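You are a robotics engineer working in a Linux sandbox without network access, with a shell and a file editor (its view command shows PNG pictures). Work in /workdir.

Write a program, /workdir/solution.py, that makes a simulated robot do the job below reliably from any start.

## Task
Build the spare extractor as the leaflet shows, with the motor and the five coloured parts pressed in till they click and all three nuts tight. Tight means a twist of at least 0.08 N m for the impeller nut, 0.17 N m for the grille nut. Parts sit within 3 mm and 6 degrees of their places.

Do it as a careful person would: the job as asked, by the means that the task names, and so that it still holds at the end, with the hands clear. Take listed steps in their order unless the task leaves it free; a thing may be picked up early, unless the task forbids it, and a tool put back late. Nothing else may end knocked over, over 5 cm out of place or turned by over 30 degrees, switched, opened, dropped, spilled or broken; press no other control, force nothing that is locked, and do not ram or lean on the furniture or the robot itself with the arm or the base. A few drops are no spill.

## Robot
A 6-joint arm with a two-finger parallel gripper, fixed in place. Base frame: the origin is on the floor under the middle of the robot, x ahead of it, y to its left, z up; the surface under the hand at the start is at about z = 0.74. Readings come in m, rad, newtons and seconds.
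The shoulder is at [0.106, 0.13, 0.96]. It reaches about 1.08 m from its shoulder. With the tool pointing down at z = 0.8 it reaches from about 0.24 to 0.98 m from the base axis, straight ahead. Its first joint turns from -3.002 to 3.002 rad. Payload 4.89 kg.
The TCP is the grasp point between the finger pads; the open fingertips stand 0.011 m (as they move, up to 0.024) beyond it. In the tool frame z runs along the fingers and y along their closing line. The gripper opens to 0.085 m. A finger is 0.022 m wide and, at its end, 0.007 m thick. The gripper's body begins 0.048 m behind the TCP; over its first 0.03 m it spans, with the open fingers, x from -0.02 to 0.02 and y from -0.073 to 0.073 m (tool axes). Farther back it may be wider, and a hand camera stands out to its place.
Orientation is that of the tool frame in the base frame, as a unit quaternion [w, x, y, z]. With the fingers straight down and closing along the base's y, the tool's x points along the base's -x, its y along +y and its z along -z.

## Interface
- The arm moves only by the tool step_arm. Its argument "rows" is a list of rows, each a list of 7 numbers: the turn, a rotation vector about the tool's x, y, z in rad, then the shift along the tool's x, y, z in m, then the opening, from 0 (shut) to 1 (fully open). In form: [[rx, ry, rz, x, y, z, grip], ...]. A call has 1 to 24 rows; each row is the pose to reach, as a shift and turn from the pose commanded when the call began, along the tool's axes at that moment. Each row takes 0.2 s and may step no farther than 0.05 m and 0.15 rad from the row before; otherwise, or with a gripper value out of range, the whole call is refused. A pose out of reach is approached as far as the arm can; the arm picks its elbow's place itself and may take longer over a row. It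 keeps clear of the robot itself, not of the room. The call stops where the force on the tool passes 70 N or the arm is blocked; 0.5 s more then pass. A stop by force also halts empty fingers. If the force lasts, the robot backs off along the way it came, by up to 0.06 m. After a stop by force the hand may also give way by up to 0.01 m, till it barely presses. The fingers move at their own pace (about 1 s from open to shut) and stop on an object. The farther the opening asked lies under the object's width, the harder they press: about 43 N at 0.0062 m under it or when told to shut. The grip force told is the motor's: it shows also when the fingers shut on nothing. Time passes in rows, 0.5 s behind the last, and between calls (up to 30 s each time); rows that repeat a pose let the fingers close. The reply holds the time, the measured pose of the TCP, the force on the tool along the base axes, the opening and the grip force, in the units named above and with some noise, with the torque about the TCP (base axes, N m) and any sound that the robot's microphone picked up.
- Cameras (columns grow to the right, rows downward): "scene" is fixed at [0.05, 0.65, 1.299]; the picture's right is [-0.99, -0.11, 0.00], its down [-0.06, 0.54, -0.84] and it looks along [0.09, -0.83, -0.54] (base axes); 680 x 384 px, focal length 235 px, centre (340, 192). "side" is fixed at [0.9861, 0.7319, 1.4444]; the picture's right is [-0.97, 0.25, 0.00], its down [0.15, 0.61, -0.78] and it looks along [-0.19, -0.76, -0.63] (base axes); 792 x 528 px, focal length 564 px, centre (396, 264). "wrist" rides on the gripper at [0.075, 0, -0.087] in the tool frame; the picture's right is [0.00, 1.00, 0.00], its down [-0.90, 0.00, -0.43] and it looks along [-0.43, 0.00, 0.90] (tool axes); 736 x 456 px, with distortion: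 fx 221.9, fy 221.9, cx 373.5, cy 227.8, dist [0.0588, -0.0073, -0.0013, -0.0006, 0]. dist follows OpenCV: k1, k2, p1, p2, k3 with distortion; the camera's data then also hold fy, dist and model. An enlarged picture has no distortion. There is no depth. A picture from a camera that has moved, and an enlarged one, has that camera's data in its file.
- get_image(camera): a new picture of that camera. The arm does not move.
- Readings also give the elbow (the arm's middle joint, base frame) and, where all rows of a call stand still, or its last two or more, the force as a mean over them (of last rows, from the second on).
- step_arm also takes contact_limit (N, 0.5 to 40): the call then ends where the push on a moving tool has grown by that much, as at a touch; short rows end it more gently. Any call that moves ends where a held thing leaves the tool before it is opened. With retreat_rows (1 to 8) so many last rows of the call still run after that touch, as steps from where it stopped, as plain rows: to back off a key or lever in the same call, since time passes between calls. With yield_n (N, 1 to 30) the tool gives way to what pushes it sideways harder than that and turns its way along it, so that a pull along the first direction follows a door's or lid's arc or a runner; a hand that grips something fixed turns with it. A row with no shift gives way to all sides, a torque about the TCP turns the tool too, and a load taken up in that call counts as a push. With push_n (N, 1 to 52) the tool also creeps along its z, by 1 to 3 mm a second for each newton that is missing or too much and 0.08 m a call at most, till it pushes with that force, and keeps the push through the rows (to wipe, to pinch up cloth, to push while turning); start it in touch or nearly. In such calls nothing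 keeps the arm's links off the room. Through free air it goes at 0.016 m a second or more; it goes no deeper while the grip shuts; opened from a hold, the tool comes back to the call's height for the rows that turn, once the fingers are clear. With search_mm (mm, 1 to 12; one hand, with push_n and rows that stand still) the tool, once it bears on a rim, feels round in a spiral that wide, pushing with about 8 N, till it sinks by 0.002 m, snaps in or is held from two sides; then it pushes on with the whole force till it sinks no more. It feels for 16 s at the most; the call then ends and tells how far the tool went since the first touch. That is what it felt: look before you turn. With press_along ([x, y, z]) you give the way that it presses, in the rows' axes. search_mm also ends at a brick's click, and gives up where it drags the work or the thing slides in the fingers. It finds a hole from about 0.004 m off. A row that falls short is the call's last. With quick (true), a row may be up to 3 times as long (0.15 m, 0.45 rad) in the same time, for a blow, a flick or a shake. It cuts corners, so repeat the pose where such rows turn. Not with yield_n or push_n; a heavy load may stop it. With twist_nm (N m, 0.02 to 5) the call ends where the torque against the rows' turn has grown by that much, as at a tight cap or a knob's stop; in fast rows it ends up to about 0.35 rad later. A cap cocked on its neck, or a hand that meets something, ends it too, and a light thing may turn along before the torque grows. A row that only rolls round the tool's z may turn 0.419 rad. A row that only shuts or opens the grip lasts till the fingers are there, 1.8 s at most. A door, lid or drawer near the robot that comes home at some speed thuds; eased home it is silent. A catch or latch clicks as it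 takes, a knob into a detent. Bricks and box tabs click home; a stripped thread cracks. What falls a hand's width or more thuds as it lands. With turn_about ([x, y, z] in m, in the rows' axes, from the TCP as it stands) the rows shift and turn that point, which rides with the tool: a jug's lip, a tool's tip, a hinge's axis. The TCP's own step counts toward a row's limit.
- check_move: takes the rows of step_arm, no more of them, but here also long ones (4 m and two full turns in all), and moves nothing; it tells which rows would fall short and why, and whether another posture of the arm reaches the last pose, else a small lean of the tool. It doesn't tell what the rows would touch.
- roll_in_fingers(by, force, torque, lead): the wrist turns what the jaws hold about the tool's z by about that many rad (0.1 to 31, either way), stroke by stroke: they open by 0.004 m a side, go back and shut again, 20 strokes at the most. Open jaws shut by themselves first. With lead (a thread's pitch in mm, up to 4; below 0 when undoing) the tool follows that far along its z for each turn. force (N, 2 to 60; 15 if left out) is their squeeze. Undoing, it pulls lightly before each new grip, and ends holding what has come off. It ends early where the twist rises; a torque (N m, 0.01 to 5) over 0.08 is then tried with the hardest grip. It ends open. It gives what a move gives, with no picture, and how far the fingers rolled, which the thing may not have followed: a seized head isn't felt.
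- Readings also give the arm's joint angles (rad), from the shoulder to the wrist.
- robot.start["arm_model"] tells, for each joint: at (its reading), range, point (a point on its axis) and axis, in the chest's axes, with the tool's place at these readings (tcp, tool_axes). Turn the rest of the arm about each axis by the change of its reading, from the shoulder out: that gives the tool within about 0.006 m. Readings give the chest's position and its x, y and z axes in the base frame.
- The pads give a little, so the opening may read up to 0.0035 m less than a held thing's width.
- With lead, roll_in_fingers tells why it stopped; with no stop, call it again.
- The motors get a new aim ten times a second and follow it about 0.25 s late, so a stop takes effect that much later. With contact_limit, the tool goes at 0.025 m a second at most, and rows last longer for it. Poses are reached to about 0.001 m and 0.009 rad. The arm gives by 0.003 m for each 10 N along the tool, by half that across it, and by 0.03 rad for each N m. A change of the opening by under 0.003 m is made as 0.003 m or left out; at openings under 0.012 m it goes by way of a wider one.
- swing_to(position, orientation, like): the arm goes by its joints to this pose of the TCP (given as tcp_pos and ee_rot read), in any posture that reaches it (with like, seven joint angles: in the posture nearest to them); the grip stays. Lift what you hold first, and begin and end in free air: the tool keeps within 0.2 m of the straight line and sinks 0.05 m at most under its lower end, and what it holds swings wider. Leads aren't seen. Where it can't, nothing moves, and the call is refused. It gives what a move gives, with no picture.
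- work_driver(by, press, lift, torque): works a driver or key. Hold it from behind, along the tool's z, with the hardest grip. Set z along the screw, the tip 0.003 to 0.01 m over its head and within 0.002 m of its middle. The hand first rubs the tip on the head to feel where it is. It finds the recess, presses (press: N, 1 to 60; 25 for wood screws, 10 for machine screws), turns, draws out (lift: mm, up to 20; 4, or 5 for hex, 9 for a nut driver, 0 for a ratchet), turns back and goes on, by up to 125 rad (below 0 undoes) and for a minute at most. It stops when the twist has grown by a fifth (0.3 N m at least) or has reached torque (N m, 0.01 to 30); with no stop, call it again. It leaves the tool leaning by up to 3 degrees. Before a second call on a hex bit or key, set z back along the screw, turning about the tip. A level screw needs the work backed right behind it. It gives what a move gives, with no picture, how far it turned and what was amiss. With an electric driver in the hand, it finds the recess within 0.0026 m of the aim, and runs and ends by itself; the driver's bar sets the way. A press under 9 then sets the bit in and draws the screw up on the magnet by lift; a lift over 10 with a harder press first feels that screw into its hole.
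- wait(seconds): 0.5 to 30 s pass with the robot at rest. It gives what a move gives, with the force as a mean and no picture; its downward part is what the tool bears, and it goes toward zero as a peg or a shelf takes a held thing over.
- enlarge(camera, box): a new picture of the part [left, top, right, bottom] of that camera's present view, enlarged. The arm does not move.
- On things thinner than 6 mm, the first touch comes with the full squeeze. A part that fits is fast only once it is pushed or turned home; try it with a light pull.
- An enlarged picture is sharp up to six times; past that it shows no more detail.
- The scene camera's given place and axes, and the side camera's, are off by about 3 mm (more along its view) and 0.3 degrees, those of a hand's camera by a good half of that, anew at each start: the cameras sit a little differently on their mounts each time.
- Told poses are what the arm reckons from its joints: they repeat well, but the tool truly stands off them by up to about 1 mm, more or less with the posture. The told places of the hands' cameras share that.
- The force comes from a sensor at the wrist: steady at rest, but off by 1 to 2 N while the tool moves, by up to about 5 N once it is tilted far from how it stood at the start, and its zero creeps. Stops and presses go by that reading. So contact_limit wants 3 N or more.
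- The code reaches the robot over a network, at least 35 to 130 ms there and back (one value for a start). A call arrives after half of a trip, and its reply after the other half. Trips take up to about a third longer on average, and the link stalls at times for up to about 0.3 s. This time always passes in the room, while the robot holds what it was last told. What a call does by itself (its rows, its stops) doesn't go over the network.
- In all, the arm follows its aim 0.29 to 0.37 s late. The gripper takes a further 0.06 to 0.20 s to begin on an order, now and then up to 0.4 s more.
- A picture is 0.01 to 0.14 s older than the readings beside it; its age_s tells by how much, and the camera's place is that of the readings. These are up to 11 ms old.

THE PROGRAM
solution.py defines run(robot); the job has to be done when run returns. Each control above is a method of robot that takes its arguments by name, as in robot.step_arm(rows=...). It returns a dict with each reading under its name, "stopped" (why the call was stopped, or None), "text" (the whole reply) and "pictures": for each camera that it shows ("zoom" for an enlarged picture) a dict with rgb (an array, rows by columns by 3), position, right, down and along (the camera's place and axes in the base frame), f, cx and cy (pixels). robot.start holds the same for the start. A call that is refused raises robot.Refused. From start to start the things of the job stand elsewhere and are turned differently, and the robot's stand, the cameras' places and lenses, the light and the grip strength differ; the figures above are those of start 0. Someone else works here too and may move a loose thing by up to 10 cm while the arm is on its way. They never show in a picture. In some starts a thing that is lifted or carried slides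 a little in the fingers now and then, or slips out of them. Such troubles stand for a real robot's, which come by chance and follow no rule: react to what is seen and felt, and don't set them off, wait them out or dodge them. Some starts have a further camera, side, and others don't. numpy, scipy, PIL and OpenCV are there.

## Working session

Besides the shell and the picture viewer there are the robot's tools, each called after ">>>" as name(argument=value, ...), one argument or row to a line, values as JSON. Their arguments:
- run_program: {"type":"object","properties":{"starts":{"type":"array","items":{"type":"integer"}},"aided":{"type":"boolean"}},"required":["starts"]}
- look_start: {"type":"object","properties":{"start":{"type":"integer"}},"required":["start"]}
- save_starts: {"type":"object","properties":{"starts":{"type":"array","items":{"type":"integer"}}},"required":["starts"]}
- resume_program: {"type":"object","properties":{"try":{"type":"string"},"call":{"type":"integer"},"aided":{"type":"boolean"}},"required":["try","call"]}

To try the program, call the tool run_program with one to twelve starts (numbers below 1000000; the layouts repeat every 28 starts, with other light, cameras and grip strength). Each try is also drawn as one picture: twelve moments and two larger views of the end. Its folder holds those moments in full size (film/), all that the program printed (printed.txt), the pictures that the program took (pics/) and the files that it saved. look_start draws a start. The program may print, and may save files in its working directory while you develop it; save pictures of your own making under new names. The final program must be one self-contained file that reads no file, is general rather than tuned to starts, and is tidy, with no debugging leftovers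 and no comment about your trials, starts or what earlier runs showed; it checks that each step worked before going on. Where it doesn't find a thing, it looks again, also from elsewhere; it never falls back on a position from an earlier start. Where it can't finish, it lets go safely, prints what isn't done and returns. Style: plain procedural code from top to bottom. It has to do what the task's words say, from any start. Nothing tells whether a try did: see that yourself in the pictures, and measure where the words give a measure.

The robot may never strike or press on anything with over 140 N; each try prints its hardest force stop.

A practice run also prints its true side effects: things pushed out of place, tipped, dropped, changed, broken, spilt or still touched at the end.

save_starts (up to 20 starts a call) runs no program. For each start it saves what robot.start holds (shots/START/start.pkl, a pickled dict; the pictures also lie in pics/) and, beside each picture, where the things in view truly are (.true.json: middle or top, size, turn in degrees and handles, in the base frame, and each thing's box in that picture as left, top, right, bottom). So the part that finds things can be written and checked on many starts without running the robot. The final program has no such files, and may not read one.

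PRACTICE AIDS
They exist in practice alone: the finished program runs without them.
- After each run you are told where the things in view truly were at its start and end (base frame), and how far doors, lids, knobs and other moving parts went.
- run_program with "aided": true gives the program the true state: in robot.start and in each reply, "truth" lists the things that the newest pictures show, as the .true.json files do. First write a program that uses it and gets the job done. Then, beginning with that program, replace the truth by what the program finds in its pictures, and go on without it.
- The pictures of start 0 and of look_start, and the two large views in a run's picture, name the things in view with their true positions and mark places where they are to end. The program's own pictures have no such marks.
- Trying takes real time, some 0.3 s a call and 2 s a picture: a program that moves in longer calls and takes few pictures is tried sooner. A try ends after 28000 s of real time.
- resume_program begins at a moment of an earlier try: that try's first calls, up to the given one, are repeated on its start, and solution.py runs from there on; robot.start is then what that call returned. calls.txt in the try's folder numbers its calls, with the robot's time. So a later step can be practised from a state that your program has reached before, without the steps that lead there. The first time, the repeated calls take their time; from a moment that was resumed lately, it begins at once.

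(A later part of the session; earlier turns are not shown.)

```bash
cd /workdir && cat dev/exp1.py && cat dev/fit0.py && cat dev/lay.py && cat dev/tile.py dev/show.sh; ls dev runs shots/0 shots/0/pics
```

```text
HO=np.array([0.5297,0.2001,0.799]); HR=Rz(-np.pi/2)
def sync(): S['cp']=S['p'].copy(); S['cR']=S['R'].copy()
def fine(p,R):
    for i in range(3):
        sync()
        if np.linalg.norm(S['p']-p)<0.0003 and Rot.from_matrix(S['R']@R.T).magnitude()<0.004: break
        go(p,R)
    sync()
def T1(n,i=0):
    r=S['robot'].get_image(camera='side')
    L=[t for t in r['truth'] if t['name']==n]
    if not L: L=[t for t in S['robot'].get_image(camera='wrist')['truth'] if t['name']==n]
    return L[i] if L else None
def stand(t,w,thick,spot,al=np.radians(48),sgn=1,L=0.027,ca=0.019,open_=0.016,spin=0):
    y=np.radians(t['yaw']); a=sgn*np.array([np.sin(y),-np.cos(y),0]); c=np.array(t['centre']); c[2]=0.74
    # vertical pick, lay at the spot with top toward -y
    R=tool(-UP,a); 
    if ik(c+UP*.03,R) is None or abs(ik(c+UP*.03,R)[6])>1.6: R=tool(-UP,-a)
    off=0.02-L/2 if L>0.05 else 0
    p=c+a*off+UP*(tip(w)+max(0.002,thick/2-0.009))
    jgo(S['cp']*[1,1,0]+UP*0.93,S['cR']); jgo(p+UP*0.15,R,g=(w+open_)/0.085); go(p+UP*0.02); go(p,contact_limit=8); grip(max(0,(w-0.007)/0.085)); brief('pick'); go(p+UP*0.15)
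    Q=Rz(np.arctan2(-1,0)-np.arctan2(a[1],a[0])); c2=np.array([*spot,0.74]); p=c2+Q@(p-c); R=Q@R; a=Q@a; c=c2
    jgo(p+UP*0.15,R); go(p+UP*0.005); go(p-UP*0.003,contact_limit=4); grip((w+open_)/0.085); go(p+UP*0.08)
    foot=c-a*L/2
    z=-(np.cos(al)*UP+np.sin(al)*a); R=tool(z,UP)
    C1=foot+a*ca+UP*max(0.002,thick/2-0.009); T=C1+0.011*R[:,0]; p=T-tip(w)*z
    jgo(p+UP*0.08,R)
    go(p+UP*0.02); go(p,contact_limit=8); brief('at')
    grip(max(0,(w-0.007)/0.085)); brief('shut')
    go(p+UP*0.06)
    Q=Rot.from_rotvec(np.cross(a,UP)*np.pi/2).as_matrix()
    ax=foot+UP*thick/2
    p2=c+Q@(p-ax); R2=Q@R
    go(p2+UP*0.06,R2)
    go(p2+UP*0.006); go(p2-UP*0.003,contact_limit=4); print('dz',(S['p']-p2)*1000)
    grip((w+0.02)/0.085)
    go(S['cp']-R2[:,2]*0.05+UP*0.05)
def push(f,n=6,**kw):
    return note(S['robot'].step_arm(rows=[[0,0,0,0,0,0,S['g']]]*n,push_n=f,**kw))
def insert(n,w,seat,hold,H,off=(0,0),pw=0.0,rim=0.009):
    t=T1(n); print(t); y=np.radians(t['yaw']); c=np.array(t['centre'])
    x=np.array([np.cos(y),np.sin(y),0]) if 'a' not in n[6:8] and n not in('fan motor',) else np.array([-1.,0,0])
    x*=-np.sign(x[0]); R=tool(-UP,x)
    p=np.array([c[0],c[1],0.74+hold+tip(w)])
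    jgo(p+UP*0.08,R,g=(w+0.02)/0.085); go(p); fine(p,R); grip((w-0.007)/0.085); brief('regrasp')
    go(p+UP*0.15)
    s=HO+HR@seat+UP*(hold+tip(w)); R=tool(-UP,HR[:,0] if n!='fan motor' else -HR[:,1])
    jgo(s+UP*0.09,R); s2=s+[*off,0]; go(s2+UP*(rim+0.004)); fine(s2+UP*(rim+0.004),R)
    go(s2-UP*0.003,contact_limit=6); brief('touch'); print('dz',(S['p']-s)*1000)
    if off!=(0,0):
        push(15,search_mm=3); brief('search'); print('dz',(S['p']-s)*1000)
    else:
        push(15); brief('push'); print('dz',(S['p']-s)*1000)
    zoom(s-UP*0.02,0.03)
    sync(); go(S['cp']+UP*0.005); grip((w+0.01)/0.085); go(S['cp']+UP*0.04); print(T1(n))
    s=HO+HR@seat+UP*(H+tip(pw))
    grip(pw/0.085); go(s+UP*0.015); fine(s+UP*0.015,R); go(s-UP*0.003,contact_limit=6); brief('top'); print('dz',(S['p']-s)*1000)
    for f in(20,30,40,50):
        r=push(f); brief(f'press{f}'); print('dz',(S['p']-s)*1000)
        if 'heard' in r['text']: break
    sync(); go(S['cp']+UP*0.1); sync(); print(T1(n))
def hop(p,R,g=None,h=0.95):
    sync(); go(S['cp']*[1,1,0]+UP*h); jgo(p*[1,1,0]+UP*h,R,g=g); go(p)
import sys; sys.path.insert(0,'dev')
from lib0 import *
from scipy.optimize import least_squares
from scipy.ndimage import map_coordinates, gaussian_filter
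import glob
V=[pickle.load(open(f,'rb')) for f in sorted(glob.glob('runs/006_start10/H*.pkl'))]
names=sorted(glob.glob('runs/006_start10/H*.pkl'))
for v in V: v['g']=gaussian_filter(v['rgb'].astype(float).mean(2),0.8)
P=dict(x=.5295,y=.201,z=.796,yaw=-np.pi/2,half=.095,h=.009,wall=.003,
 gx=.068,gy=-.0685,ga=.0135,gb=.0095,bx=-.066,by=-.0685,ba=.0185,bb=.0115,ox=-.063,oy=.072,oa=.0205,ob=.0085,
 rx=0,ry=-.074,ra=.0075,yx=.068,yy=.0685,ya=.0105,hr=.009,wallr=.003,
 c0=0,c1=0,c2=0,c3=0,c4=0,c5=0)
P2=dict(ci=.0525,co=.0555,ch=.008,ui=.0205,uo=.0235,uz=-.012,sx=.075,pr=.005,ph=.03,sr=.002,sh=.045)
def cam(v,P):
    A=np.column_stack([v['right'],v['down'],v['along']]); c=dict(v)
    c['position']=v['position']+A@[P['c0'],P['c1'],P['c2']]; A=A@Rot.from_rotvec([P['c3'],P['c4'],P['c5']]).as_matrix()
    c['right'],c['down'],c['along']=A.T; return c
def edges(P,eye,full):
    """points, outward normal, polarity(+1 brighter outward)"""
    out=[]
    def wall(pts,n,h):
        face=((eye[:2]-pts)*n).sum(1)>0
        out.append((np.column_stack([pts,np.where(face,0,h)]),n,np.ones(len(pts)),face))
    def rect(cx,cy,a,b,m=.0025,N=8):
        t=np.linspace(-1,1,N); ps=[];ns=[]
        for s in(1,-1):
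            ps+=[np.column_stack([cx+t*(a-m),np.full(N,cy+s*b)]),np.column_stack([np.full(N,cx+s*a),cy+t*(b-m)])]
            ns+=[np.tile([0,s],(N,1)),np.tile([s,0],(N,1))]
        return np.vstack(ps),np.vstack(ns).astype(float)
    def circ(cx,cy,r,N=24):
        t=np.arange(N)*2*np.pi/N+.1; n=np.column_stack([np.cos(t),np.sin(t)]); return n*r+[cx,cy],n
    for k in 'gbo':
        p,n=rect(P[k+'x'],P[k+'y'],P[k+'a']+P['wall'],P[k+'b']+P['wall']); wall(p,n,P['h'])
        p,n=rect(P[k+'x'],P[k+'y'],P[k+'a'],P[k+'b'],m=.005); wall(p,-n,P['h'])
    for k in 'ry':
        p,n=circ(P[k+'x'],P[k+'y'],P[k+'a']+P['wallr']); wall(p,n,P['hr'])
        p,n=circ(P[k+'x'],P[k+'y'],P[k+'a']); wall(p,-n,P['hr'])
    p,n=rect(0,0,P['half'],P['half'],N=20); out.append((np.column_stack([p,0*p[:,0]]),n,-np.ones(len(p)),0))
    if full:
        for r,z,s,x in((P['ci'],P['ch'],-1,0),(P['co'],P['ch'],1,0),(P['ui'],P['uz'],-1,0),(P['uo'],P['uz'],1,0)):
            p,n=circ(x,0,r,48); out.append((np.column_stack([p,0*p[:,0]+z]),n*s,-np.ones(len(p)),0))
    return np.vstack([o[0] for o in out]),np.column_stack([np.vstack([o[1] for o in out]),np.zeros(sum(len(o[0]) for o in out))]),np.concatenate([o[2] for o in out])
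def proj(v,P,full,eye=None):
    c=cam(v,P); R=Rz(P['yaw']); o=np.array([P['x'],P['y'],P['z']])
    if eye is None: eye=R.T@(c['position']-o)
    p,n,pol=edges(P,eye,full); t=np.cross([0,0,1],n)
    u=project(c,p@R.T+o); ut=project(c,(p+1e-4*t)@R.T+o)-u; un=project(c,(p+1e-4*n)@R.T+o)-u
    N=np.column_stack([ut[:,1],-ut[:,0]]); N/=np.linalg.norm(N,axis=1)[:,None]; N*=np.sign((N*un).sum(1))[:,None]
    return u,N,pol,eye
def fit(P,keys,rad,full):
    M=[]
    for v in V:
        u,N,pol,eye=proj(v,P,full); sc=v['f']/0.3; r=max(3,int(rad*sc)); s=np.arange(-r,r+.1,.5)
        q=u[:,None]+s[None,:,None]*N[:,None]; H,W=v['g'].shape
        ok=(q[...,0].min(1)>1)&(q[...,0].max(1)<W-2)&(q[...,1].min(1)>1)&(q[...,1].max(1)<H-2)
        I=map_coordinates(v['g'],[q[...,1]-.5,q[...,0]-.5],order=1); g=np.gradient(I,axis=1)*pol[:,None]
        k=g.argmax(1); ok&=(k>0)&(k<len(s)-1)&(g.max(1)>1.5); k=np.clip(k,1,len(s)-2); i=np.arange(len(k))
        a,b,c=g[i,k-1],g[i,k],g[i,k+1]; d=s[k]+.5*.5*(a-c)/(a-2*b+c-1e-9)
        M.append((u+d[:,None]*N,N,ok,eye,sc))
    def res(x):
        Q={**P,**dict(zip(keys,x))}
        return np.concatenate([(((proj(v,Q,full,m[3])[0]-m[0])*m[1]).sum(1)/m[4]*1000)[m[2]] for v,m in zip(V,M)])
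    r=least_squares(res,[P[k] for k in keys],loss='cauchy',f_scale=rad*1000/4,x_scale=.001,max_nfev=6)
    P.update(zip(keys,r.x)); print(rad,len(r.fun),np.median(abs(r.fun)))
pose=['x','y','z','yaw']; cal=[f'c{i}' for i in range(6)]
import os
for rad in(.006,.004): fit(P,pose,rad,False)
for rad in(.003,.002,.0012): fit(P,[k for k in P if k!='half'],rad,False)
P.update(P2)
for rad in(.004,.003,.002,.001): fit(P,['ci','co','ch','ui','uo','uz'],rad,True)
fit(P,[k for k in P if k not in('half','sx','pr','ph','sr','sh')],.0007,True)
print({k:round(float(v)*1000,2) for k,v in P.items()})
pickle.dump(P,open('dev/P0.pkl','wb'))

L=lambda n:cam(pickle.load(open(f'runs/006_start10/{n}.pkl','rb')),P)
R=Rz(P['yaw']); o=np.array([P['x'],P['y'],P['z']])
def H(obs): return np.round(R.T@(tri([(L(n),np.array(u)) for n,u in obs])-o)*1000,1)
print('stud top',H([('H6_3',[868-736,341]),('H4_1',[385,607-471])]))
print('post top',H([('H6_3',[900-736,347]),('H4_1',[401,541-471])]))
print('block corner',H([('H6_0',[571,380]),('H0',[534,367]),('H3',np.array([120,491-384])*736/600)]))
print('block corner',H([('H6_0',[390,380]),('H0',[462,367]),('H3',np.array([198,464-384])*736/600)]))
# rectified slices
def rect(n,z,cx,cy,half,N=500):
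    c=L(n); g=np.linspace(-half,half,N); X,Y=np.meshgrid(g+cx,-g+cy); u=project(c,np.stack([X,Y,0*X+z],-1).reshape(-1,3)@R.T+o).reshape(N,N,2).astype(np.float32)
    return cv2.remap(c['rgb'][:,:,::-1].copy(),u[...,0]-.5,u[...,1]-.5,cv2.INTER_LINEAR)
for n,us in (('H6_3',[[1283-736,143],[1072-736,355]]),):
    print('duct',np.round((onplane(L(n),us,o[2])-o)@R*1000,1))
for z in(-.03,-.035,-.04,-.045):
    print('floor',z,np.round((onplane(L('H5_3'),[[1318-736,651-471]],o[2]+z)-o)@R*1000,1),np.round((onplane(L('H6_3'),[[1203-736,355]],o[2]+z)-o)@R*1000,1))
import json,glob,numpy as np
for s in range(28):
    T={}
    for f in glob.glob(f'shots/{s}/pics/*.true.json'):
        for t in json.load(open(f))['things']:
            T[(t['name'],tuple(t['centre']))]=t
    print(s,' | '.join(f"{k[0].split()[-1][:4] if 'nut' not in k[0] else k[0][0]+'nut'} {t['centre'][0]:.2f},{t['centre'][1]:.2f} y{t['yaw']:.0f} t{t['tilt']}" for k,t in sorted(T.items())))
    if s<30: print('     ',set((t['name'],tuple(t['size'])) for t in T.values())-(P if s else set()), set(t['foot_top_z'][0] for t in T.values() if t['name']=='inlet ring'))
    if s==0: P=set((t['name'],tuple(t['size'])) for t in T.values())
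import sys,cv2,numpy as np
out,cols,w=sys.argv[1],int(sys.argv[2]),int(sys.argv[3])
ims=[]
for f in sys.argv[4:]:
    im=cv2.imread(f); h=int(w*0.64); s=min(w/im.shape[1],h/im.shape[0]); im=cv2.resize(im,None,fx=s,fy=s,interpolation=cv2.INTER_AREA)
    c=np.zeros((h,w,3),np.uint8); c[:im.shape[0],:im.shape[1]]=im[:h,:w]; cv2.putText(c,f.split('/')[-1][:-4],(4,16),0,0.5,(0,0,255),1); ims.append(c)
while len(ims)%cols: ims.append(np.zeros_like(ims[0]))
cv2.imwrite(out,np.vstack([np.hstack(ims[i:i+cols]) for i in range(0,len(ims),cols)]))
sed -e 's/stopped in row [0-9]*: the force on the tool changed.*/TOUCH/' -e 's/ T \[[^]]*\]//' -e 's/ e \[[^]]*\] \[[^]]*\]//' -e "s/'size': [^]]*\], //" -e "s/'mean force[^']*'//" $1 | grep -v '^stopped TOUCH' | cut -c1-${2:-200}
dev:
P0.pkl
a.png
b.png
exp1.py
fit0.py
housings.pkl
lay.py
lib0.py
m_scene_0.png
m_scene_18.png
m_scene_27.png
m_scene_9.png
m_side_0.png
m_side_18.png
m_side_27.png
m_side_9.png
m_wrist_0.png
m_wrist_18.png
m_wrist_27.png
m_wrist_9.png
mont.py
show.sh
t.py
tile.py

runs:
003_start0
004_start0
005_start0
006_start10
007_start10
008_start10
009_start10
010_start10
011_start10
012_start10
013_start10
014_start10
015_start10

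shots/0:
pics
start.pkl

shots/0/pics:
000_scene.json
000_scene.png
000_scene.true.json
000_side.json
000_side.png
000_side.true.json
000_wrist.json
000_wrist.png
000_wrist.true.json
```

View /workdir/start0/pics/000_side.png

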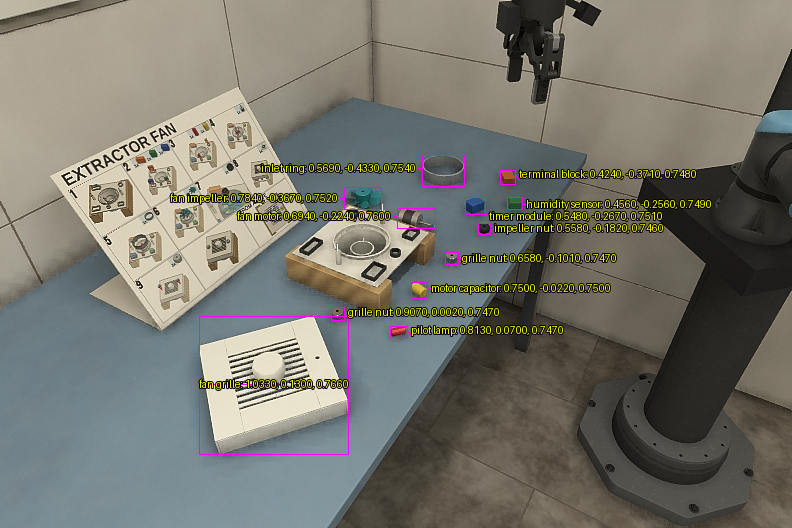

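View /workdir/dev/m_scene_0.png

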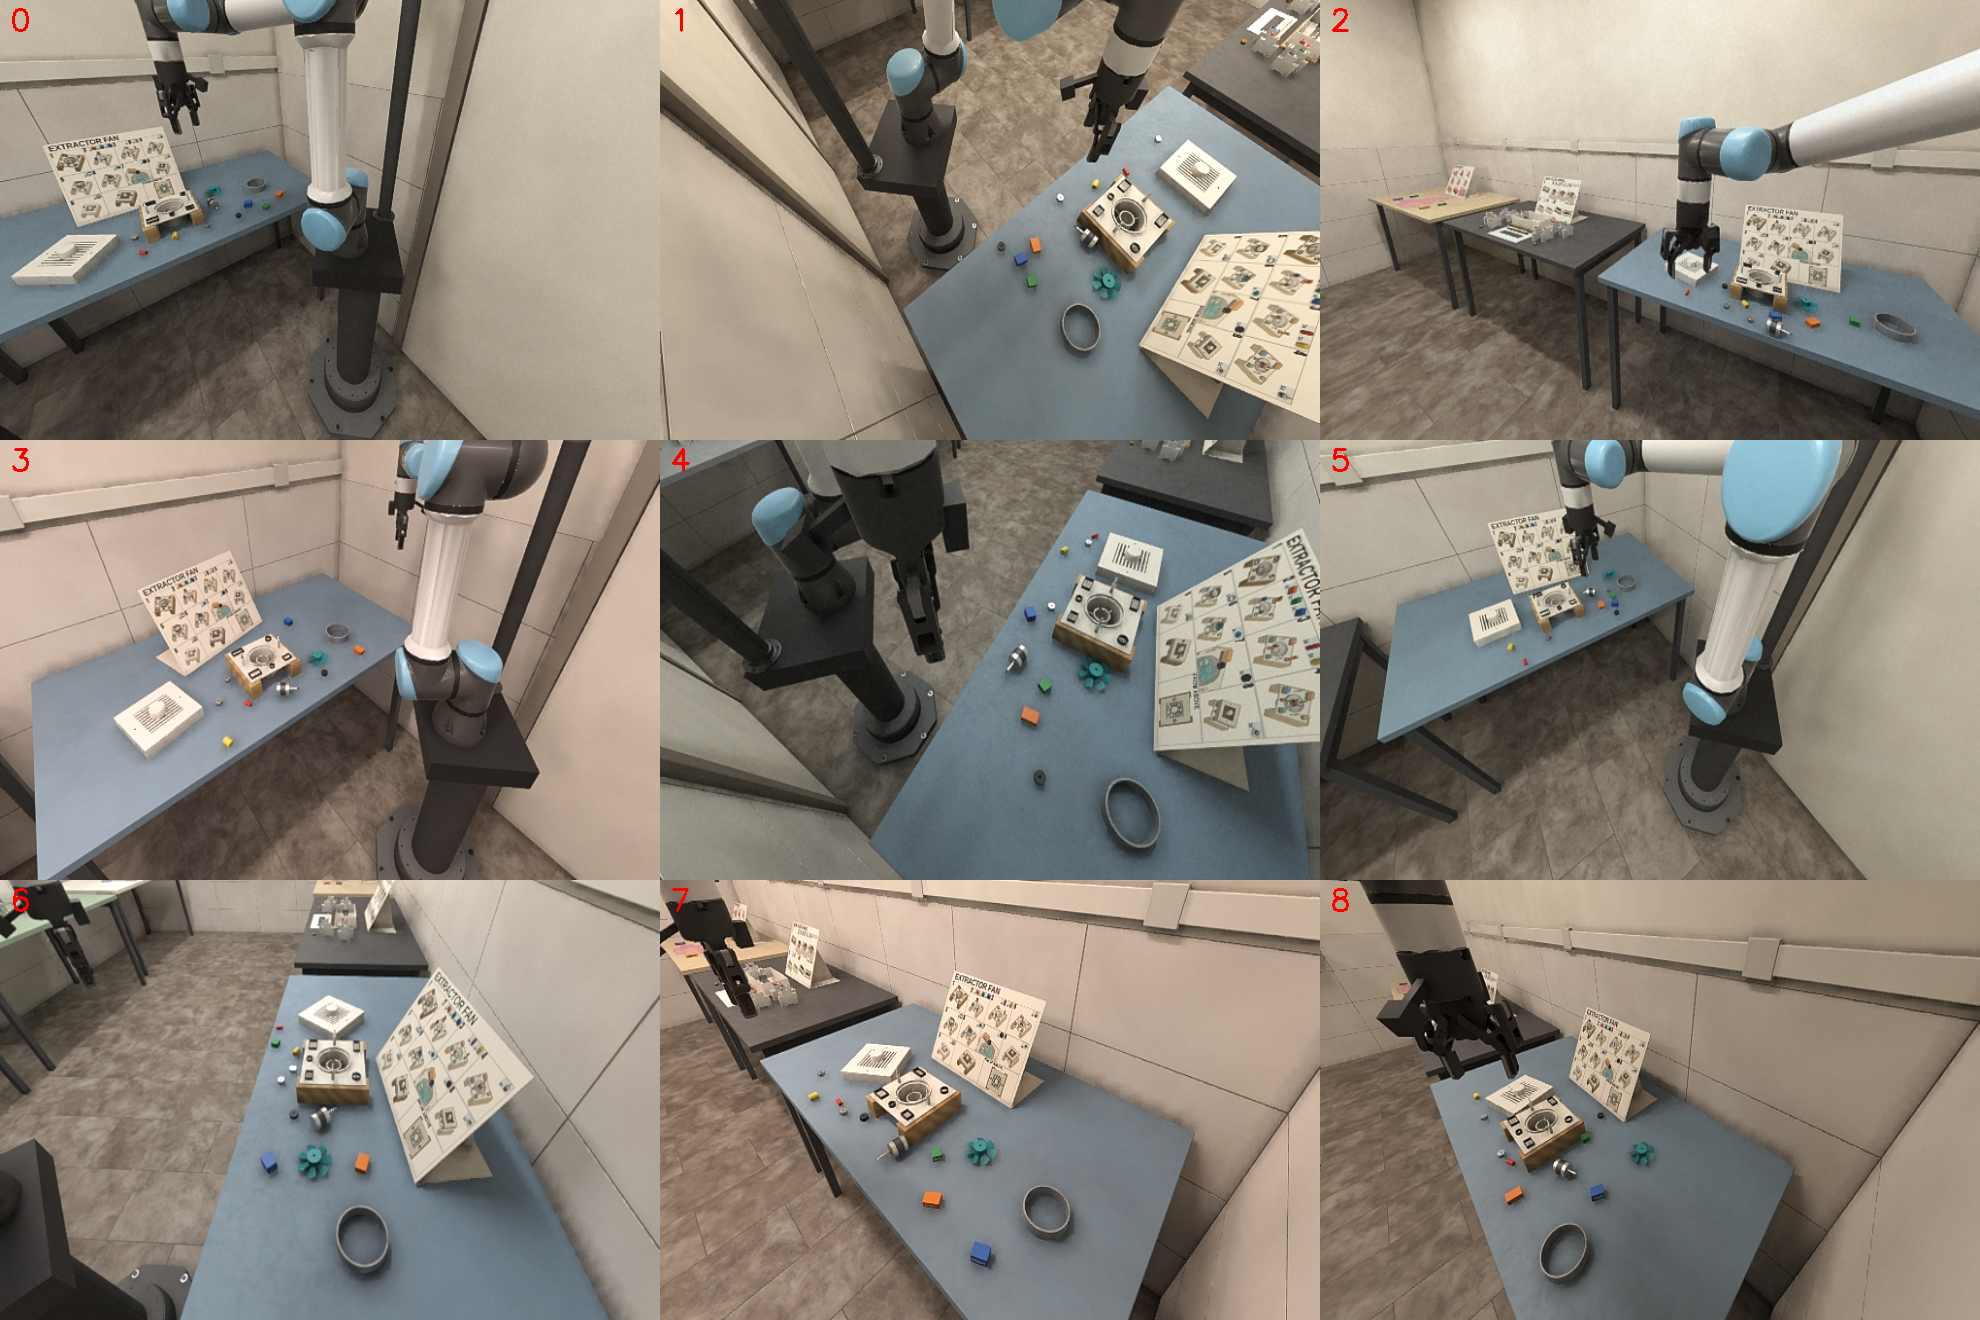

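```bash
cd /workdir && python dev/lay.py | grep -v '^   ' | cut -c1-420; python -c "
import pickle;H=pickle.load(open('dev/housings.pkl','rb'));print(H)"; cat shots/0/pics/000_side.true.json | head -60; ls runs/005_start0/pics runs/006_start10 runs/011_start10
```

```text
0 gril 1.03,0.13 y-173 t0 | impe 0.78,-0.37 y-121 t0 | moto 0.69,-0.22 y50 t90 | gnut 0.66,-0.10 y-101 t0 | gnut 0.91,0.00 y-106 t0 | sens 0.46,-0.26 y76 t90 | inut 0.56,-0.18 y-45 t0 | ring 0.57,-0.43 y-34 t0 | capa 0.75,-0.02 y-153 t90 | lamp 0.81,0.07 y94 t90 | bloc 0.42,-0.37 y82 t90 | modu 0.55,-0.27 y18 t90
1 gril 1.09,-0.03 y-45 t0 | impe 0.73,-0.41 y42 t0 | moto 0.67,-0.29 y53 t90 | gnut 0.59,-0.17 y-35 t0 | gnut 0.99,0.12 y-25 t0 | sens 0.50,-0.44 y-73 t90 | inut 0.40,-0.35 y60 t0 | ring 0.64,-0.53 y37 t0 | capa 0.72,-0.10 y150 t90 | lamp 0.84,-0.04 y-156 t90 | bloc 0.51,-0.33 y109 t90 | modu 0.47,-0.38 y-150 t90
2 gril 1.03,-0.02 y-63 t0 | impe 0.67,-0.35 y80 t0 | moto 0.58,-0.13 y124 t90 | gnut 0.66,-0.08 y-14 t0 | gnut 0.75,-0.04 y-97 t0 | sens 0.54,-0.44 y132 t90 | inut 0.86,-0.10 y-65 t0 | ring 0.48,-0.54 y-140 t0 | capa 0.73,-0.11 y-94 t90 | lamp 0.87,0.08 y-138 t90 | bloc 0.58,-0.28 y88 t90 | modu 0.64,-0.17 y-109 t90
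3 gril 1.00,0.02 y-120 t0 | impe 0.53,-0.31 y42 t0 | moto 0.61,-0.13 y96 t90 | gnut 0.84,-0.06 y75 t0 | gnut 0.85,-0.17 y-16 t0 | sens 0.79,-0.34 y-106 t90 | inut 0.49,-0.23 y-113 t0 | ring 0.46,-0.47 y95 t0 | capa 0.75,0.08 y61 t90 | lamp 0.74,-0.07 y72 t90 | bloc 0.36,-0.37 y-36 t90 | modu 0.69,-0.54 y-35 t90
4 gril 1.06,-0.08 y-133 t0 | impe 0.75,-0.40 y113 t0 | moto 0.55,-0.32 y125 t90 | gnut 0.72,-0.17 y144 t0 | gnut 0.97,0.06 y147 t0 | sens 0.61,-0.40 y108 t90 | inut 0.53,-0.57 y-78 t0 | ring 0.69,-0.67 y-27 t0 | capa 0.86,0.04 y116 t90 | lamp 1.02,0.09 y103 t90 | bloc 0.55,-0.46 y-37 t90 | modu 0.65,-0.18 y89 t90
5 gril 1.12,-0.16 y-44 t0 | impe 0.71,-0.63 y-144 t0 | moto 0.76,-0.44 y-75 t90 | gnut 0.67,-0.50 y-46 t0 | gnut 0.83,-0.13 y73 t0 | sens 0.62,-0.46 y-146 t90 | inut 0.57,-0.35 y5 t0 | ring 0.58,-0.56 y-112 t0 | capa 0.96,-0.05 y15 t90 | lamp 0.86,0.00 y45 t90 | bloc 0.67,-0.38 y124 t90 | modu 0.60,-0.41 y13 t90
6 gril 1.07,0.07 y98 t0 | impe 0.64,-0.34 y-142 t0 | moto 0.74,-0.26 y-95 t90 | gnut 0.73,-0.07 y-12 t0 | gnut 0.79,-0.05 y78 t0 | sens 0.82,0.10 y123 t90 | inut 0.69,-0.19 y114 t0 | ring 0.61,-0.53 y-36 t0 | capa 0.85,0.01 y113 t90 | lamp 0.89,0.17 y-119 t90 | bloc 0.72,-0.42 y27 t90 | modu 0.56,-0.27 y86 t90
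7 gril 0.83,0.45 y-148 t0 | impe 0.80,-0.12 y-168 t0 | moto 0.63,0.06 y85 t90 | gnut 0.62,0.31 y-106 t0 | gnut 0.66,0.56 y43 t0 | sens 0.71,-0.04 y-33 t90 | inut 0.65,0.24 y145 t0 | ring 0.77,-0.34 y-134 t0 | capa 0.58,0.45 y-95 t90 | lamp 0.63,0.36 y175 t90 | bloc 0.62,-0.12 y-57 t90 | modu 0.61,-0.29 y-66 t90
8 gril 1.03,0.05 y60 t0 | impe 0.75,-0.48 y-15 t0 | moto 0.68,-0.25 y156 t90 | gnut 0.75,-0.01 y4 t0 | gnut 0.92,0.14 y-175 t0 | sens 0.81,-0.28 y40 t90 | inut 0.92,-0.31 y50 t0 | ring 0.48,-0.30 y-54 t0 | capa 1.05,0.25 y-46 t90 | lamp 0.72,-0.06 y157 t90 | bloc 0.61,-0.12 y-52 t90 | modu 0.61,-0.35 y-71 t90
9 gril 1.09,0.07 y-9 t0 | impe 0.80,-0.34 y-89 t0 | moto 0.96,-0.24 y115 t90 | gnut 0.69,-0.15 y-160 t0 | gnut 0.78,-0.09 y-95 t0 | sens 0.56,-0.35 y78 t90 | inut 0.79,-0.02 y-93 t0 | ring 0.47,-0.43 y-41 t0 | capa 0.83,0.06 y107 t90 | lamp 0.73,-0.07 y131 t90 | bloc 0.83,-0.52 y94 t90 | modu 0.60,-0.41 y-8 t90
10 gril 0.59,0.60 y-87 t0 | impe 0.61,0.03 y-106 t0 | moto 0.49,0.03 y-151 t90 | gnut 0.42,0.03 y-38 t0 | gnut 0.68,0.23 y171 t0 | sens 0.35,-0.06 y144 t90 | inut 0.41,0.49 y42 t0 | ring 0.70,-0.23 y-35 t0 | capa 0.57,0.43 y16 t90 | lamp 0.42,0.60 y-70 t90 | bloc 0.34,0.06 y-57 t90 | modu 0.64,-0.09 y-57 t90
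11 gril 1.09,0.11 y13 t0 | impe 0.76,-0.40 y-150 t0 | moto 0.61,-0.28 y-166 t90 | gnut 0.74,-0.05 y46 t0 | gnut 0.90,0.05 y-157 t0 | sens 0.68,-0.10 y143 t90 | inut 0.70,-0.22 y-55 t0 | ring 0.59,-0.42 y48 t0 | capa 0.68,-0.03 y-97 t90 | lamp 0.88,-0.00 y129 t90 | bloc 0.45,-0.23 y-34 t90 | modu 0.52,-0.17 y146 t90
12 gril 1.05,-0.08 y-40 t0 | impe 0.49,-0.49 y-57 t0 | moto 0.76,-0.14 y54 t90 | gnut 0.70,-0.23 y82 t0 | gnut 0.85,0.01 y22 t0 | sens 0.69,-0.40 y66 t90 | inut 0.72,-0.34 y88 t0 | ring 0.71,-0.58 y-32 t0 | capa 0.93,-0.02 y-151 t90 | lamp 0.86,-0.06 y42 t90 | bloc 0.65,-0.48 y101 t90 | modu 0.76,-0.06 y-60 t90
13 gril 0.74,-0.72 y-177 t0 | impe 0.31,-0.76 y29 t0 | moto 0.20,-0.79 y-12 t90 | gnut 0.39,-0.60 y-155 t0 | gnut 0.74,-0.56 y145 t0 | sens 0.20,-0.54 y-123 t90 | inut 0.25,-0.58 y-169 t0 | ring 0.09,-0.65 y153 t0 | capa 0.54,-0.61 y87 t90 | lamp 0.56,-0.53 y120 t90 | bloc 0.32,-0.65 y47 t90 | modu 0.20,-0.87 y-50 t90
14 gril 1.12,-0.05 y63 t0 | impe 0.74,-0.57 y157 t0 | moto 0.71,-0.27 y-139 t90 | gnut 0.61,-0.30 y-39 t0 | gnut 0.74,-0.15 y157 t0 | sens 0.64,-0.35 y-13 t90 | inut 0.78,-0.21 y94 t0 | ring 0.49,-0.51 y178 t0 | capa 0.91,-0.14 y36 t90 | lamp 0.80,-0.16 y34 t90 | bloc 0.70,-0.40 y-158 t90 | modu 0.53,-0.36 y-152 t90
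15 gril 0.72,0.25 y-106 t0 | impe 0.87,-0.17 y89 t0 | moto 0.72,-0.27 y-24 t90 | gnut 0.55,-0.16 y99 t0 | gnut 0.60,0.00 y134 t0 | sens 0.71,-0.17 y-58 t90 | inut 0.52,0.08 y86 t0 | ring 0.72,-0.45 y118 t0 | capa 0.60,0.08 y-37 t90 | lamp 0.52,0.16 y120 t90 | bloc 0.60,-0.39 y-111 t90 | modu 0.86,-0.05 y175 t90
16 gril 1.05,-0.01 y-147 t0 | impe 0.71,-0.41 y159 t0 | moto 0.56,-0.17 y75 t90 | gnut 0.50,-0.33 y4 t0 | gnut 0.62,-0.24 y-179 t0 | sens 0.40,-0.47 y151 t90 | inut 0.86,-0.05 y18 t0 | ring 0.60,-0.50 y-15 t0 | capa 0.73,-0.06 y-145 t90 | lamp 0.93,0.15 y151 t90 | bloc 0.61,-0.36 y-81 t90 | modu 0.41,-0.38 y121 t90
17 gril 1.06,-0.03 y-128 t0 | impe 0.63,-0.54 y-20 t0 | moto 0.56,-0.25 y-78 t90 | gnut 0.50,-0.34 y-155 t0 | gnut 0.78,-0.06 y-113 t0 | sens 0.67,-0.37 y-126 t90 | inut 0.57,-0.65 y23 t0 | ring 0.46,-0.47 y118 t0 | capa 0.93,0.09 y11 t90 | lamp 0.70,-0.07 y-22 t90 | bloc 0.58,-0.37 y-172 t90 | modu 0.43,-0.33 y-171 t90
18 gril 0.72,0.74 y84 t0 | impe 0.84,0.20 y-111 t0 | moto 0.71,0.08 y-56 t90 | gnut 0.52,0.38 y101 t0 | gnut 0.87,0.58 y175 t0 | sens 0.74,0.18 y-4 t90 | inut 0.59,0.33 y-171 t0 | ring 0.57,-0.03 y-134 t0 | capa 0.61,0.58 y142 t90 | lamp 0.57,0.39 y7 t90 | bloc 0.67,0.21 y-157 t90 | modu 0.75,-0.08 y54 t90
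19 gril 0.92,0.05 y-114 t0 | impe 0.61,-0.19 y-112 t0 | moto 0.74,-0.43 y-176 t90 | gnut 0.47,-0.13 y178 t0 | gnut 0.83,0.25 y71 t0 | sens 0.62,0.09 y158 t90 | ring 0.53,-0.41 y-54 t0 | capa 0.77,0.20 y81 t90 | lamp 0.69,0.19 y92 t90 | bloc 0.55,-0.12 y152 t90 | modu 0.31,-0.27 y61 t90
20 gril 0.96,0.12 y-92 t0 | impe 0.47,-0.11 y-123 t0 | moto 0.57,-0.17 y-152 t90 | gnut 0.66,0.14 y112 t0 | gnut 0.77,0.04 y105 t0 | sens 0.35,-0.25 y-42 t90 | inut 0.63,-0.23 y-70 t0 | ring 0.60,-0.38 y-107 t0 | capa 0.68,0.04 y158 t90 | lamp 0.82,0.25 y106 t90 | bloc 0.41,-0.25 y-147 t90 | modu 0.80,-0.24 y-84 t90
21 gril 1.12,-0.06 y-83 t0 | impe 0.72,-0.34 y13 t0 | moto 0.66,-0.15 y25 t90 | gnut 0.72,-0.20 y146 t0 | gnut 0.97,0.06 y-74 t0 | sens 0.50,-0.38 y79 t90 | inut 0.57,-0.17 y48 t0 | ring 0.59,-0.47 y129 t0 | capa 1.04,0.26 y29 t90 | lamp 0.83,-0.00 y153 t90 | bloc 0.79,-0.39 y41 t90 | modu 0.55,-0.26 y-75 t90
22 gril 0.85,-0.62 y-94 t0 | impe 0.34,-0.66 y37 t0 | moto 0.22,-0.49 y165 t90 | gnut 0.39,-0.49 y127 t0 | gnut 0.73,-0.46 y9 t0 | sens 0.54,-0.52 y-158 t90 | inut 0.12,-0.66 y-94 t0 | ring 0.20,-0.83 y-167 t0 | capa 0.51,-0.74 y-13 t90 | lamp 0.69,-0.63 y152 t90 | bloc 0.08,-0.54 y156 t90 | modu 0.35,-0.42 y160 t90
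23 gril 1.08,0.06 y172 t0 | impe 0.79,-0.33 y40 t0 | moto 0.58,-0.26 y-69 t90 | gnut 0.68,-0.14 y63 t0 | gnut 0.94,-0.06 y116 t0 | sens 0.78,-0.05 y99 t90 | inut 0.58,-0.39 y-76 t0 | ring 0.69,-0.50 y-50 t0 | capa 0.89,0.11 y28 t90 | lamp 0.94,0.21 y-174 t90 | bloc 0.67,-0.40 y-142 t90 | modu 0.48,-0.29 y17 t90
24 gril 0.26,0.92 y-28 t0 | impe 0.60,0.59 y-51 t0 | moto 0.57,0.31 y-152 t90 | gnut 0.26,0.57 y-56 t0 | gnut 0.49,0.42 y165 t0 | sens 0.41,0.48 y-140 t90 | inut 0.59,0.48 y145 t0 | ring 0.71,0.40 y37 t0 | capa 0.10,0.77 y-114 t90 | lamp 0.26,0.69 y-99 t90 | bloc 0.66,0.52 y-79 t90 | modu 0.39,0.56 y74 t90
25 gril 0.51,0.07 y-25 t0 | impe 0.69,-0.48 y48 t0 | moto 0.43,-0.38 y60 t90 | gnut 0.43,-0.20 y-128 t0 | gnut 0.52,-0.42 y125 t0 | sens 0.59,-0.44 y171 t90 | inut 0.42,-0.47 y97 t0 | ring 0.52,-0.71 y124 t0 | capa 0.47,-0.24 y104 t90 | lamp 0.43,-0.15 y-88 t90 | bloc 0.59,-0.54 y-144 t90 | modu 0.48,-0.51 y-34 t90
26 gril 1.11,0.06 y-156 t0 | impe 0.68,-0.14 y45 t0 | moto 0.62,-0.24 y99 t90 | gnut 0.74,0.03 y-158 t0 | gnut 0.81,-0.03 y-104 t0 | sens 0.50,-0.47 y10 t90 | inut 0.57,-0.46 y173 t0 | ring 0.70,-0.35 y-56 t0 | capa 0.86,-0.03 y-45 t90 | lamp 0.93,0.14 y-19 t90 | bloc 0.57,-0.17 y-70 t90 | modu 0.58,-0.37 y6 t90
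27 gril 0.80,-0.68 y101 t0 | impe 0.30,-0.70 y2 t0 | moto 0.19,-0.61 y-50 t90 | gnut 0.42,-0.47 y51 t0 | gnut 0.62,-0.56 y96 t0 | sens 0.19,-0.51 y-28 t90 | inut 0.06,-0.52 y116 t0 | ring 0.08,-0.84 y-70 t0 | capa 0.46,-0.56 y-2 t90 | lamp 0.79,-0.53 y33 t90 | bloc 0.25,-0.89 y-18 t90 | modu 0.33,-0.55 y-102 t90
{0: (np.float64(0.8360000000000001), np.float64(-0.1279999999999999), np.float64(228.00000000000003)), 1: (np.float64(0.792), np.float64(-0.23199999999999998), np.float64(222.0)), 2: (np.float64(0.808), np.float64(-0.22799999999999998), np.float64(228.00000000000003)), 3: (np.float64(0.732), np.float64(-0.23199999999999998), np.float64(228.00000000000003)), 4: (np.float64(0.8360000000000001), np.float64(-0.2759999999999999), np.float64(222.0)), 5: (np.float64(0.8679999999999999), np.float64(-0.30399999999999994), np.float64(222.0)), 6: (np.float64(0.8679999999999999), np.float64(-0.15999999999999992), np.float64(222.0)), 7: (np.float64(0.78), np.float64(0.14400000000000013), np.float64(270.0)), 8: (np.float64(0.8320000000000001), np.float64(-0.1319999999999999), np.float64(228.00000000000003)), 9: (np.float64(0.8679999999999999), np.float64(-0.15999999999999992), np.float64(228.00000000000003)), 10: (np.float64(0.528), np.float64(0.19200000000000017), np.float64(270.0)), 11: (np.float64(0.8360000000000001), np.float64(-0.12399999999999989), np.float64(228.00000000000003)), 12: (np.float64(0.8759999999999999), np.float64(-0.23199999999999998), np.float64(228.00000000000003)), 13: (np.float64(0.5), np.float64(-0.732), np.float64(180.0)), 14: (np.float64(0.8360000000000001), np.float64(-0.33999999999999997), np.float64(228.00000000000003)), 15: (np.float64(0.732), np.float64(0.0), np.float64(270.0)), 16: (np.float64(0.796), np.float64(-0.236), np.float64(222.0)), 17: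 (np.float64(0.772), np.float64(-0.2679999999999999), np.float64(228.00000000000003)), 18: (np.float64(0.736), np.float64(0.40400000000000014), np.float64(270.0)), 19: (np.float64(0.724), np.float64(-0.09599999999999986), np.float64(222.0)), 20: (np.float64(0.732), np.float64(-0.09199999999999986), np.float64(228.00000000000003)), 21: (np.float64(0.8679999999999999), np.float64(-0.16799999999999993), np.float64(228.00000000000003)), 22: (np.float64(0.49600000000000005), np.float64(-0.6319999999999999), np.float64(180.0)), 23: (np.float64(0.8719999999999999), np.float64(-0.16799999999999993), np.float64(228.00000000000003)), 24: (np.float64(0.452), np.float64(0.6560000000000001), np.float64(318.0)), 25: (np.float64(0.5800000000000001), np.float64(-0.24399999999999988), np.float64(270.0)), 26: (np.float64(0.8360000000000001), np.float64(-0.19999999999999996), np.float64(228.00000000000003)), 27: (np.float64(0.5), np.float64(-0.6799999999999999), np.float64(180.0))}
{"time_s": 0.0, "things": [{"name": "inlet ring", "centre": [0.569, -0.433, 0.754], "size": [0.104, 0.104, 0.028], "yaw": -34.0, "tilt": 0, "foot_top_z": [0.74, 0.768], "box": [422, 155, 464, 186]}, {"name": "fan impeller", "centre": [0.784, -0.367, 0.752], "size": [0.085, 0.086, 0.025], "yaw": -121.0, "tilt": 0, "foot_top_z": [0.74, 0.765], "box": [344, 187, 381, 209]}, {"name": "fan grille", "centre": [1.033, 0.13, 0.766], "size": [0.19, 0.19, 0.053], "yaw": -173.0, "tilt": 0, "foot_top_z": [0.74, 0.793], "box": [199, 316, 348, 454]}, {"name": "timer module", "centre": [0.548, -0.267, 0.751], "size": [0.036, 0.022, 0.027], "yaw": 18.0, "tilt": 90, "foot_top_z": [0.74, 0.762], "box": [465, 197, 485, 214]}, {"name": "humidity sensor", "centre": [0.456, -0.256, 0.749], "size": [0.026, 0.018, 0.027], "yaw": 76.0,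 "tilt": 90, "foot_top_z": [0.74, 0.758], "box": [507, 197, 522, 209]}, {"name": "terminal block", "centre": [0.424, -0.371, 0.748], "size": [0.04, 0.016, 0.027], "yaw": 82.0, "tilt": 90, "foot_top_z": [0.74, 0.756], "box": [500, 170, 515, 184]}, {"name": "motor capacitor", "centre": [0.75, -0.022, 0.75], "size": [0.02, 0.02, 0.027], "yaw": -153.0, "tilt": 90, "foot_top_z": [0.738, 0.761], "box": [411, 282, 427, 298]}, {"name": "pilot lamp", "centre": [0.813, 0.07, 0.747], "size": [0.014, 0.014, 0.027], "yaw": 94.0, "tilt": 90, "foot_top_z": [0.739, 0.755], "box": [390, 326, 407, 337]}, {"name": "fan motor", "centre": [0.694, -0.224, 0.76], "size": [0.04, 0.04, 0.08], "yaw": 50.0, "tilt": 90, "foot_top_z": [0.737, 0.782], "box": [397, 208, 435, 228]}, {"name": "impeller nut", "centre": [0.558, -0.182, 0.746], "size": [0.026, 0.026, 0.013], "yaw": -45.0, "tilt": 0, "foot_top_z": [0.74, 0.753], "box": [478, 223, 490, 234]}, {"name": "grille nut", "centre": [0.658, -0.101, 0.747], "size": [0.024, 0.024, 0.014], "yaw": -101.0, "tilt": 0, "foot_top_z": [0.74, 0.754], "box": [445, 252, 458, 264]}, {"name": "grille nut", "centre": [0.907, 0.002, 0.747], "size": [0.024, 0.024, 0.014], "yaw": -106.0, "tilt": 0, "foot_top_z": [0.74, 0.754], "box": [331, 307, 344, 320]}]}runs/005_start0/pics:
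000_scene.json
000_scene.png
000_side.json
000_side.png
000_wrist.json
000_wrist.png
002_wrist.json
002_wrist.png
003_zoom.json
003_zoom.png
004_zoom.json
004_zoom.png
005_zoom.json
005_zoom.png
006_zoom.json
006_zoom.png
007_zoom.json
007_zoom.png
008_wrist.json
008_wrist.png
009_zoom.json
009_zoom.png
012_wrist.json
012_wrist.png
013_zoom.json
013_zoom.png
015_wrist.json
015_wrist.png
016_zoom.json
016_zoom.png
018_wrist.json
018_wrist.png
019_zoom.json
019_zoom.png
022_wrist.json
022_wrist.png
023_zoom.json
023_zoom.png
025_wrist.json
025_wrist.png
026_zoom.json
026_zoom.png
028_wrist.json
028_wrist.png
030_zoom.json
030_zoom.png
032_wrist.json
032_wrist.png
033_zoom.json
033_zoom.png
036_wrist.json
036_wrist.png
037_zoom.json
037_zoom.png
039_wrist.json
039_wrist.png
040_zoom.json
040_zoom.png

runs/006_start10:
H0.pkl
H0.png
H0_0.pkl
H0_0.png
H0_1.pkl
H0_1.png
H0_2.pkl
H0_2.png
H0_3.pkl
H0_3.png
H1.pkl
H1.png
H1_0.pkl
H1_0.png
H1_1.pkl
H1_1.png
H1_2.pkl
H1_2.png
H1_3.pkl
H1_3.png
H2.pkl
H2.png
H2_0.pkl
H2_0.png
H2_1.pkl
H2_1.png
H2_2.pkl
H2_2.png
H2_3.pkl
H2_3.png
H3.pkl
H3.png
H3_0.pkl
H3_0.png
H3_1.pkl
H3_1.png
H3_2.pkl
H3_2.png
H3_3.pkl
H3_3.png
H4.pkl
H4.png
H4_0.pkl
H4_0.png
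H4_1.pkl
H4_1.png
H4_2.pkl
H4_2.png
H4_3.pkl
H4_3.png
H5.pkl
H5.png
H5_0.pkl
H5_0.png
H5_1.pkl
H5_1.png
H5_2.pkl
H5_2.png
H5_3.pkl
H5_3.png
H6.pkl
H6.png
H6_0.pkl
H6_0.png
H6_1.pkl
H6_1.png
H6_2.pkl
H6_2.png
H6_3.pkl
H6_3.png
calls.txt
film
film.png
g0.pkl
g0.png
g1.pkl
g1.png
hum-1.pkl
hum-1.png
hum1.pkl
hum1.png
mot-1.pkl
mot-1.png
mot1.pkl
mot1.png
pics
pil-1.pkl
pil-1.png
pil1.pkl
pil1.png
printed.txt
solution.py
ter-1.pkl
ter-1.png
tim-1.pkl
tim-1.png
tim1.pkl
tim1.png

runs/011_start10:
calls.txt
fan_grille0.pkl
fan_grille0.png
fan_grille1.pkl
fan_grille1.png
fan_impeller0.pkl
fan_impeller0.png
fan_impeller1.pkl
fan_impeller1.png
film
film.png
grille_nut0.pkl
grille_nut0.png
grille_nut1.pkl
grille_nut1.png
impeller_nut0.pkl
impeller_nut0.png
impeller_nut1.pkl
impeller_nut1.png
inlet_ring0.pkl
inlet_ring0.png
inlet_ring1.pkl
inlet_ring1.png
motor.pkl
motor.png
pics
printed.txt
solution.py
```

```bash
cd /workdir && python dev/tile.py dev/a.png 4 490 runs/005_start0/pics/0{02_wrist,03_zoom,04_zoom,05_zoom,06_zoom,07_zoom,08_wrist,09_zoom,13_zoom,16_zoom,19_zoom,23_zoom,26_zoom,30_zoom,33_zoom,37_zoom}.png; python dev/tile.py dev/b.png 4 490 runs/011_start10/*.png runs/006_start10/{tim1,tim-1,mot1,mot-1,pil1,pil-1,hum1,ter-1}.png
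```

```text
(no output)
```

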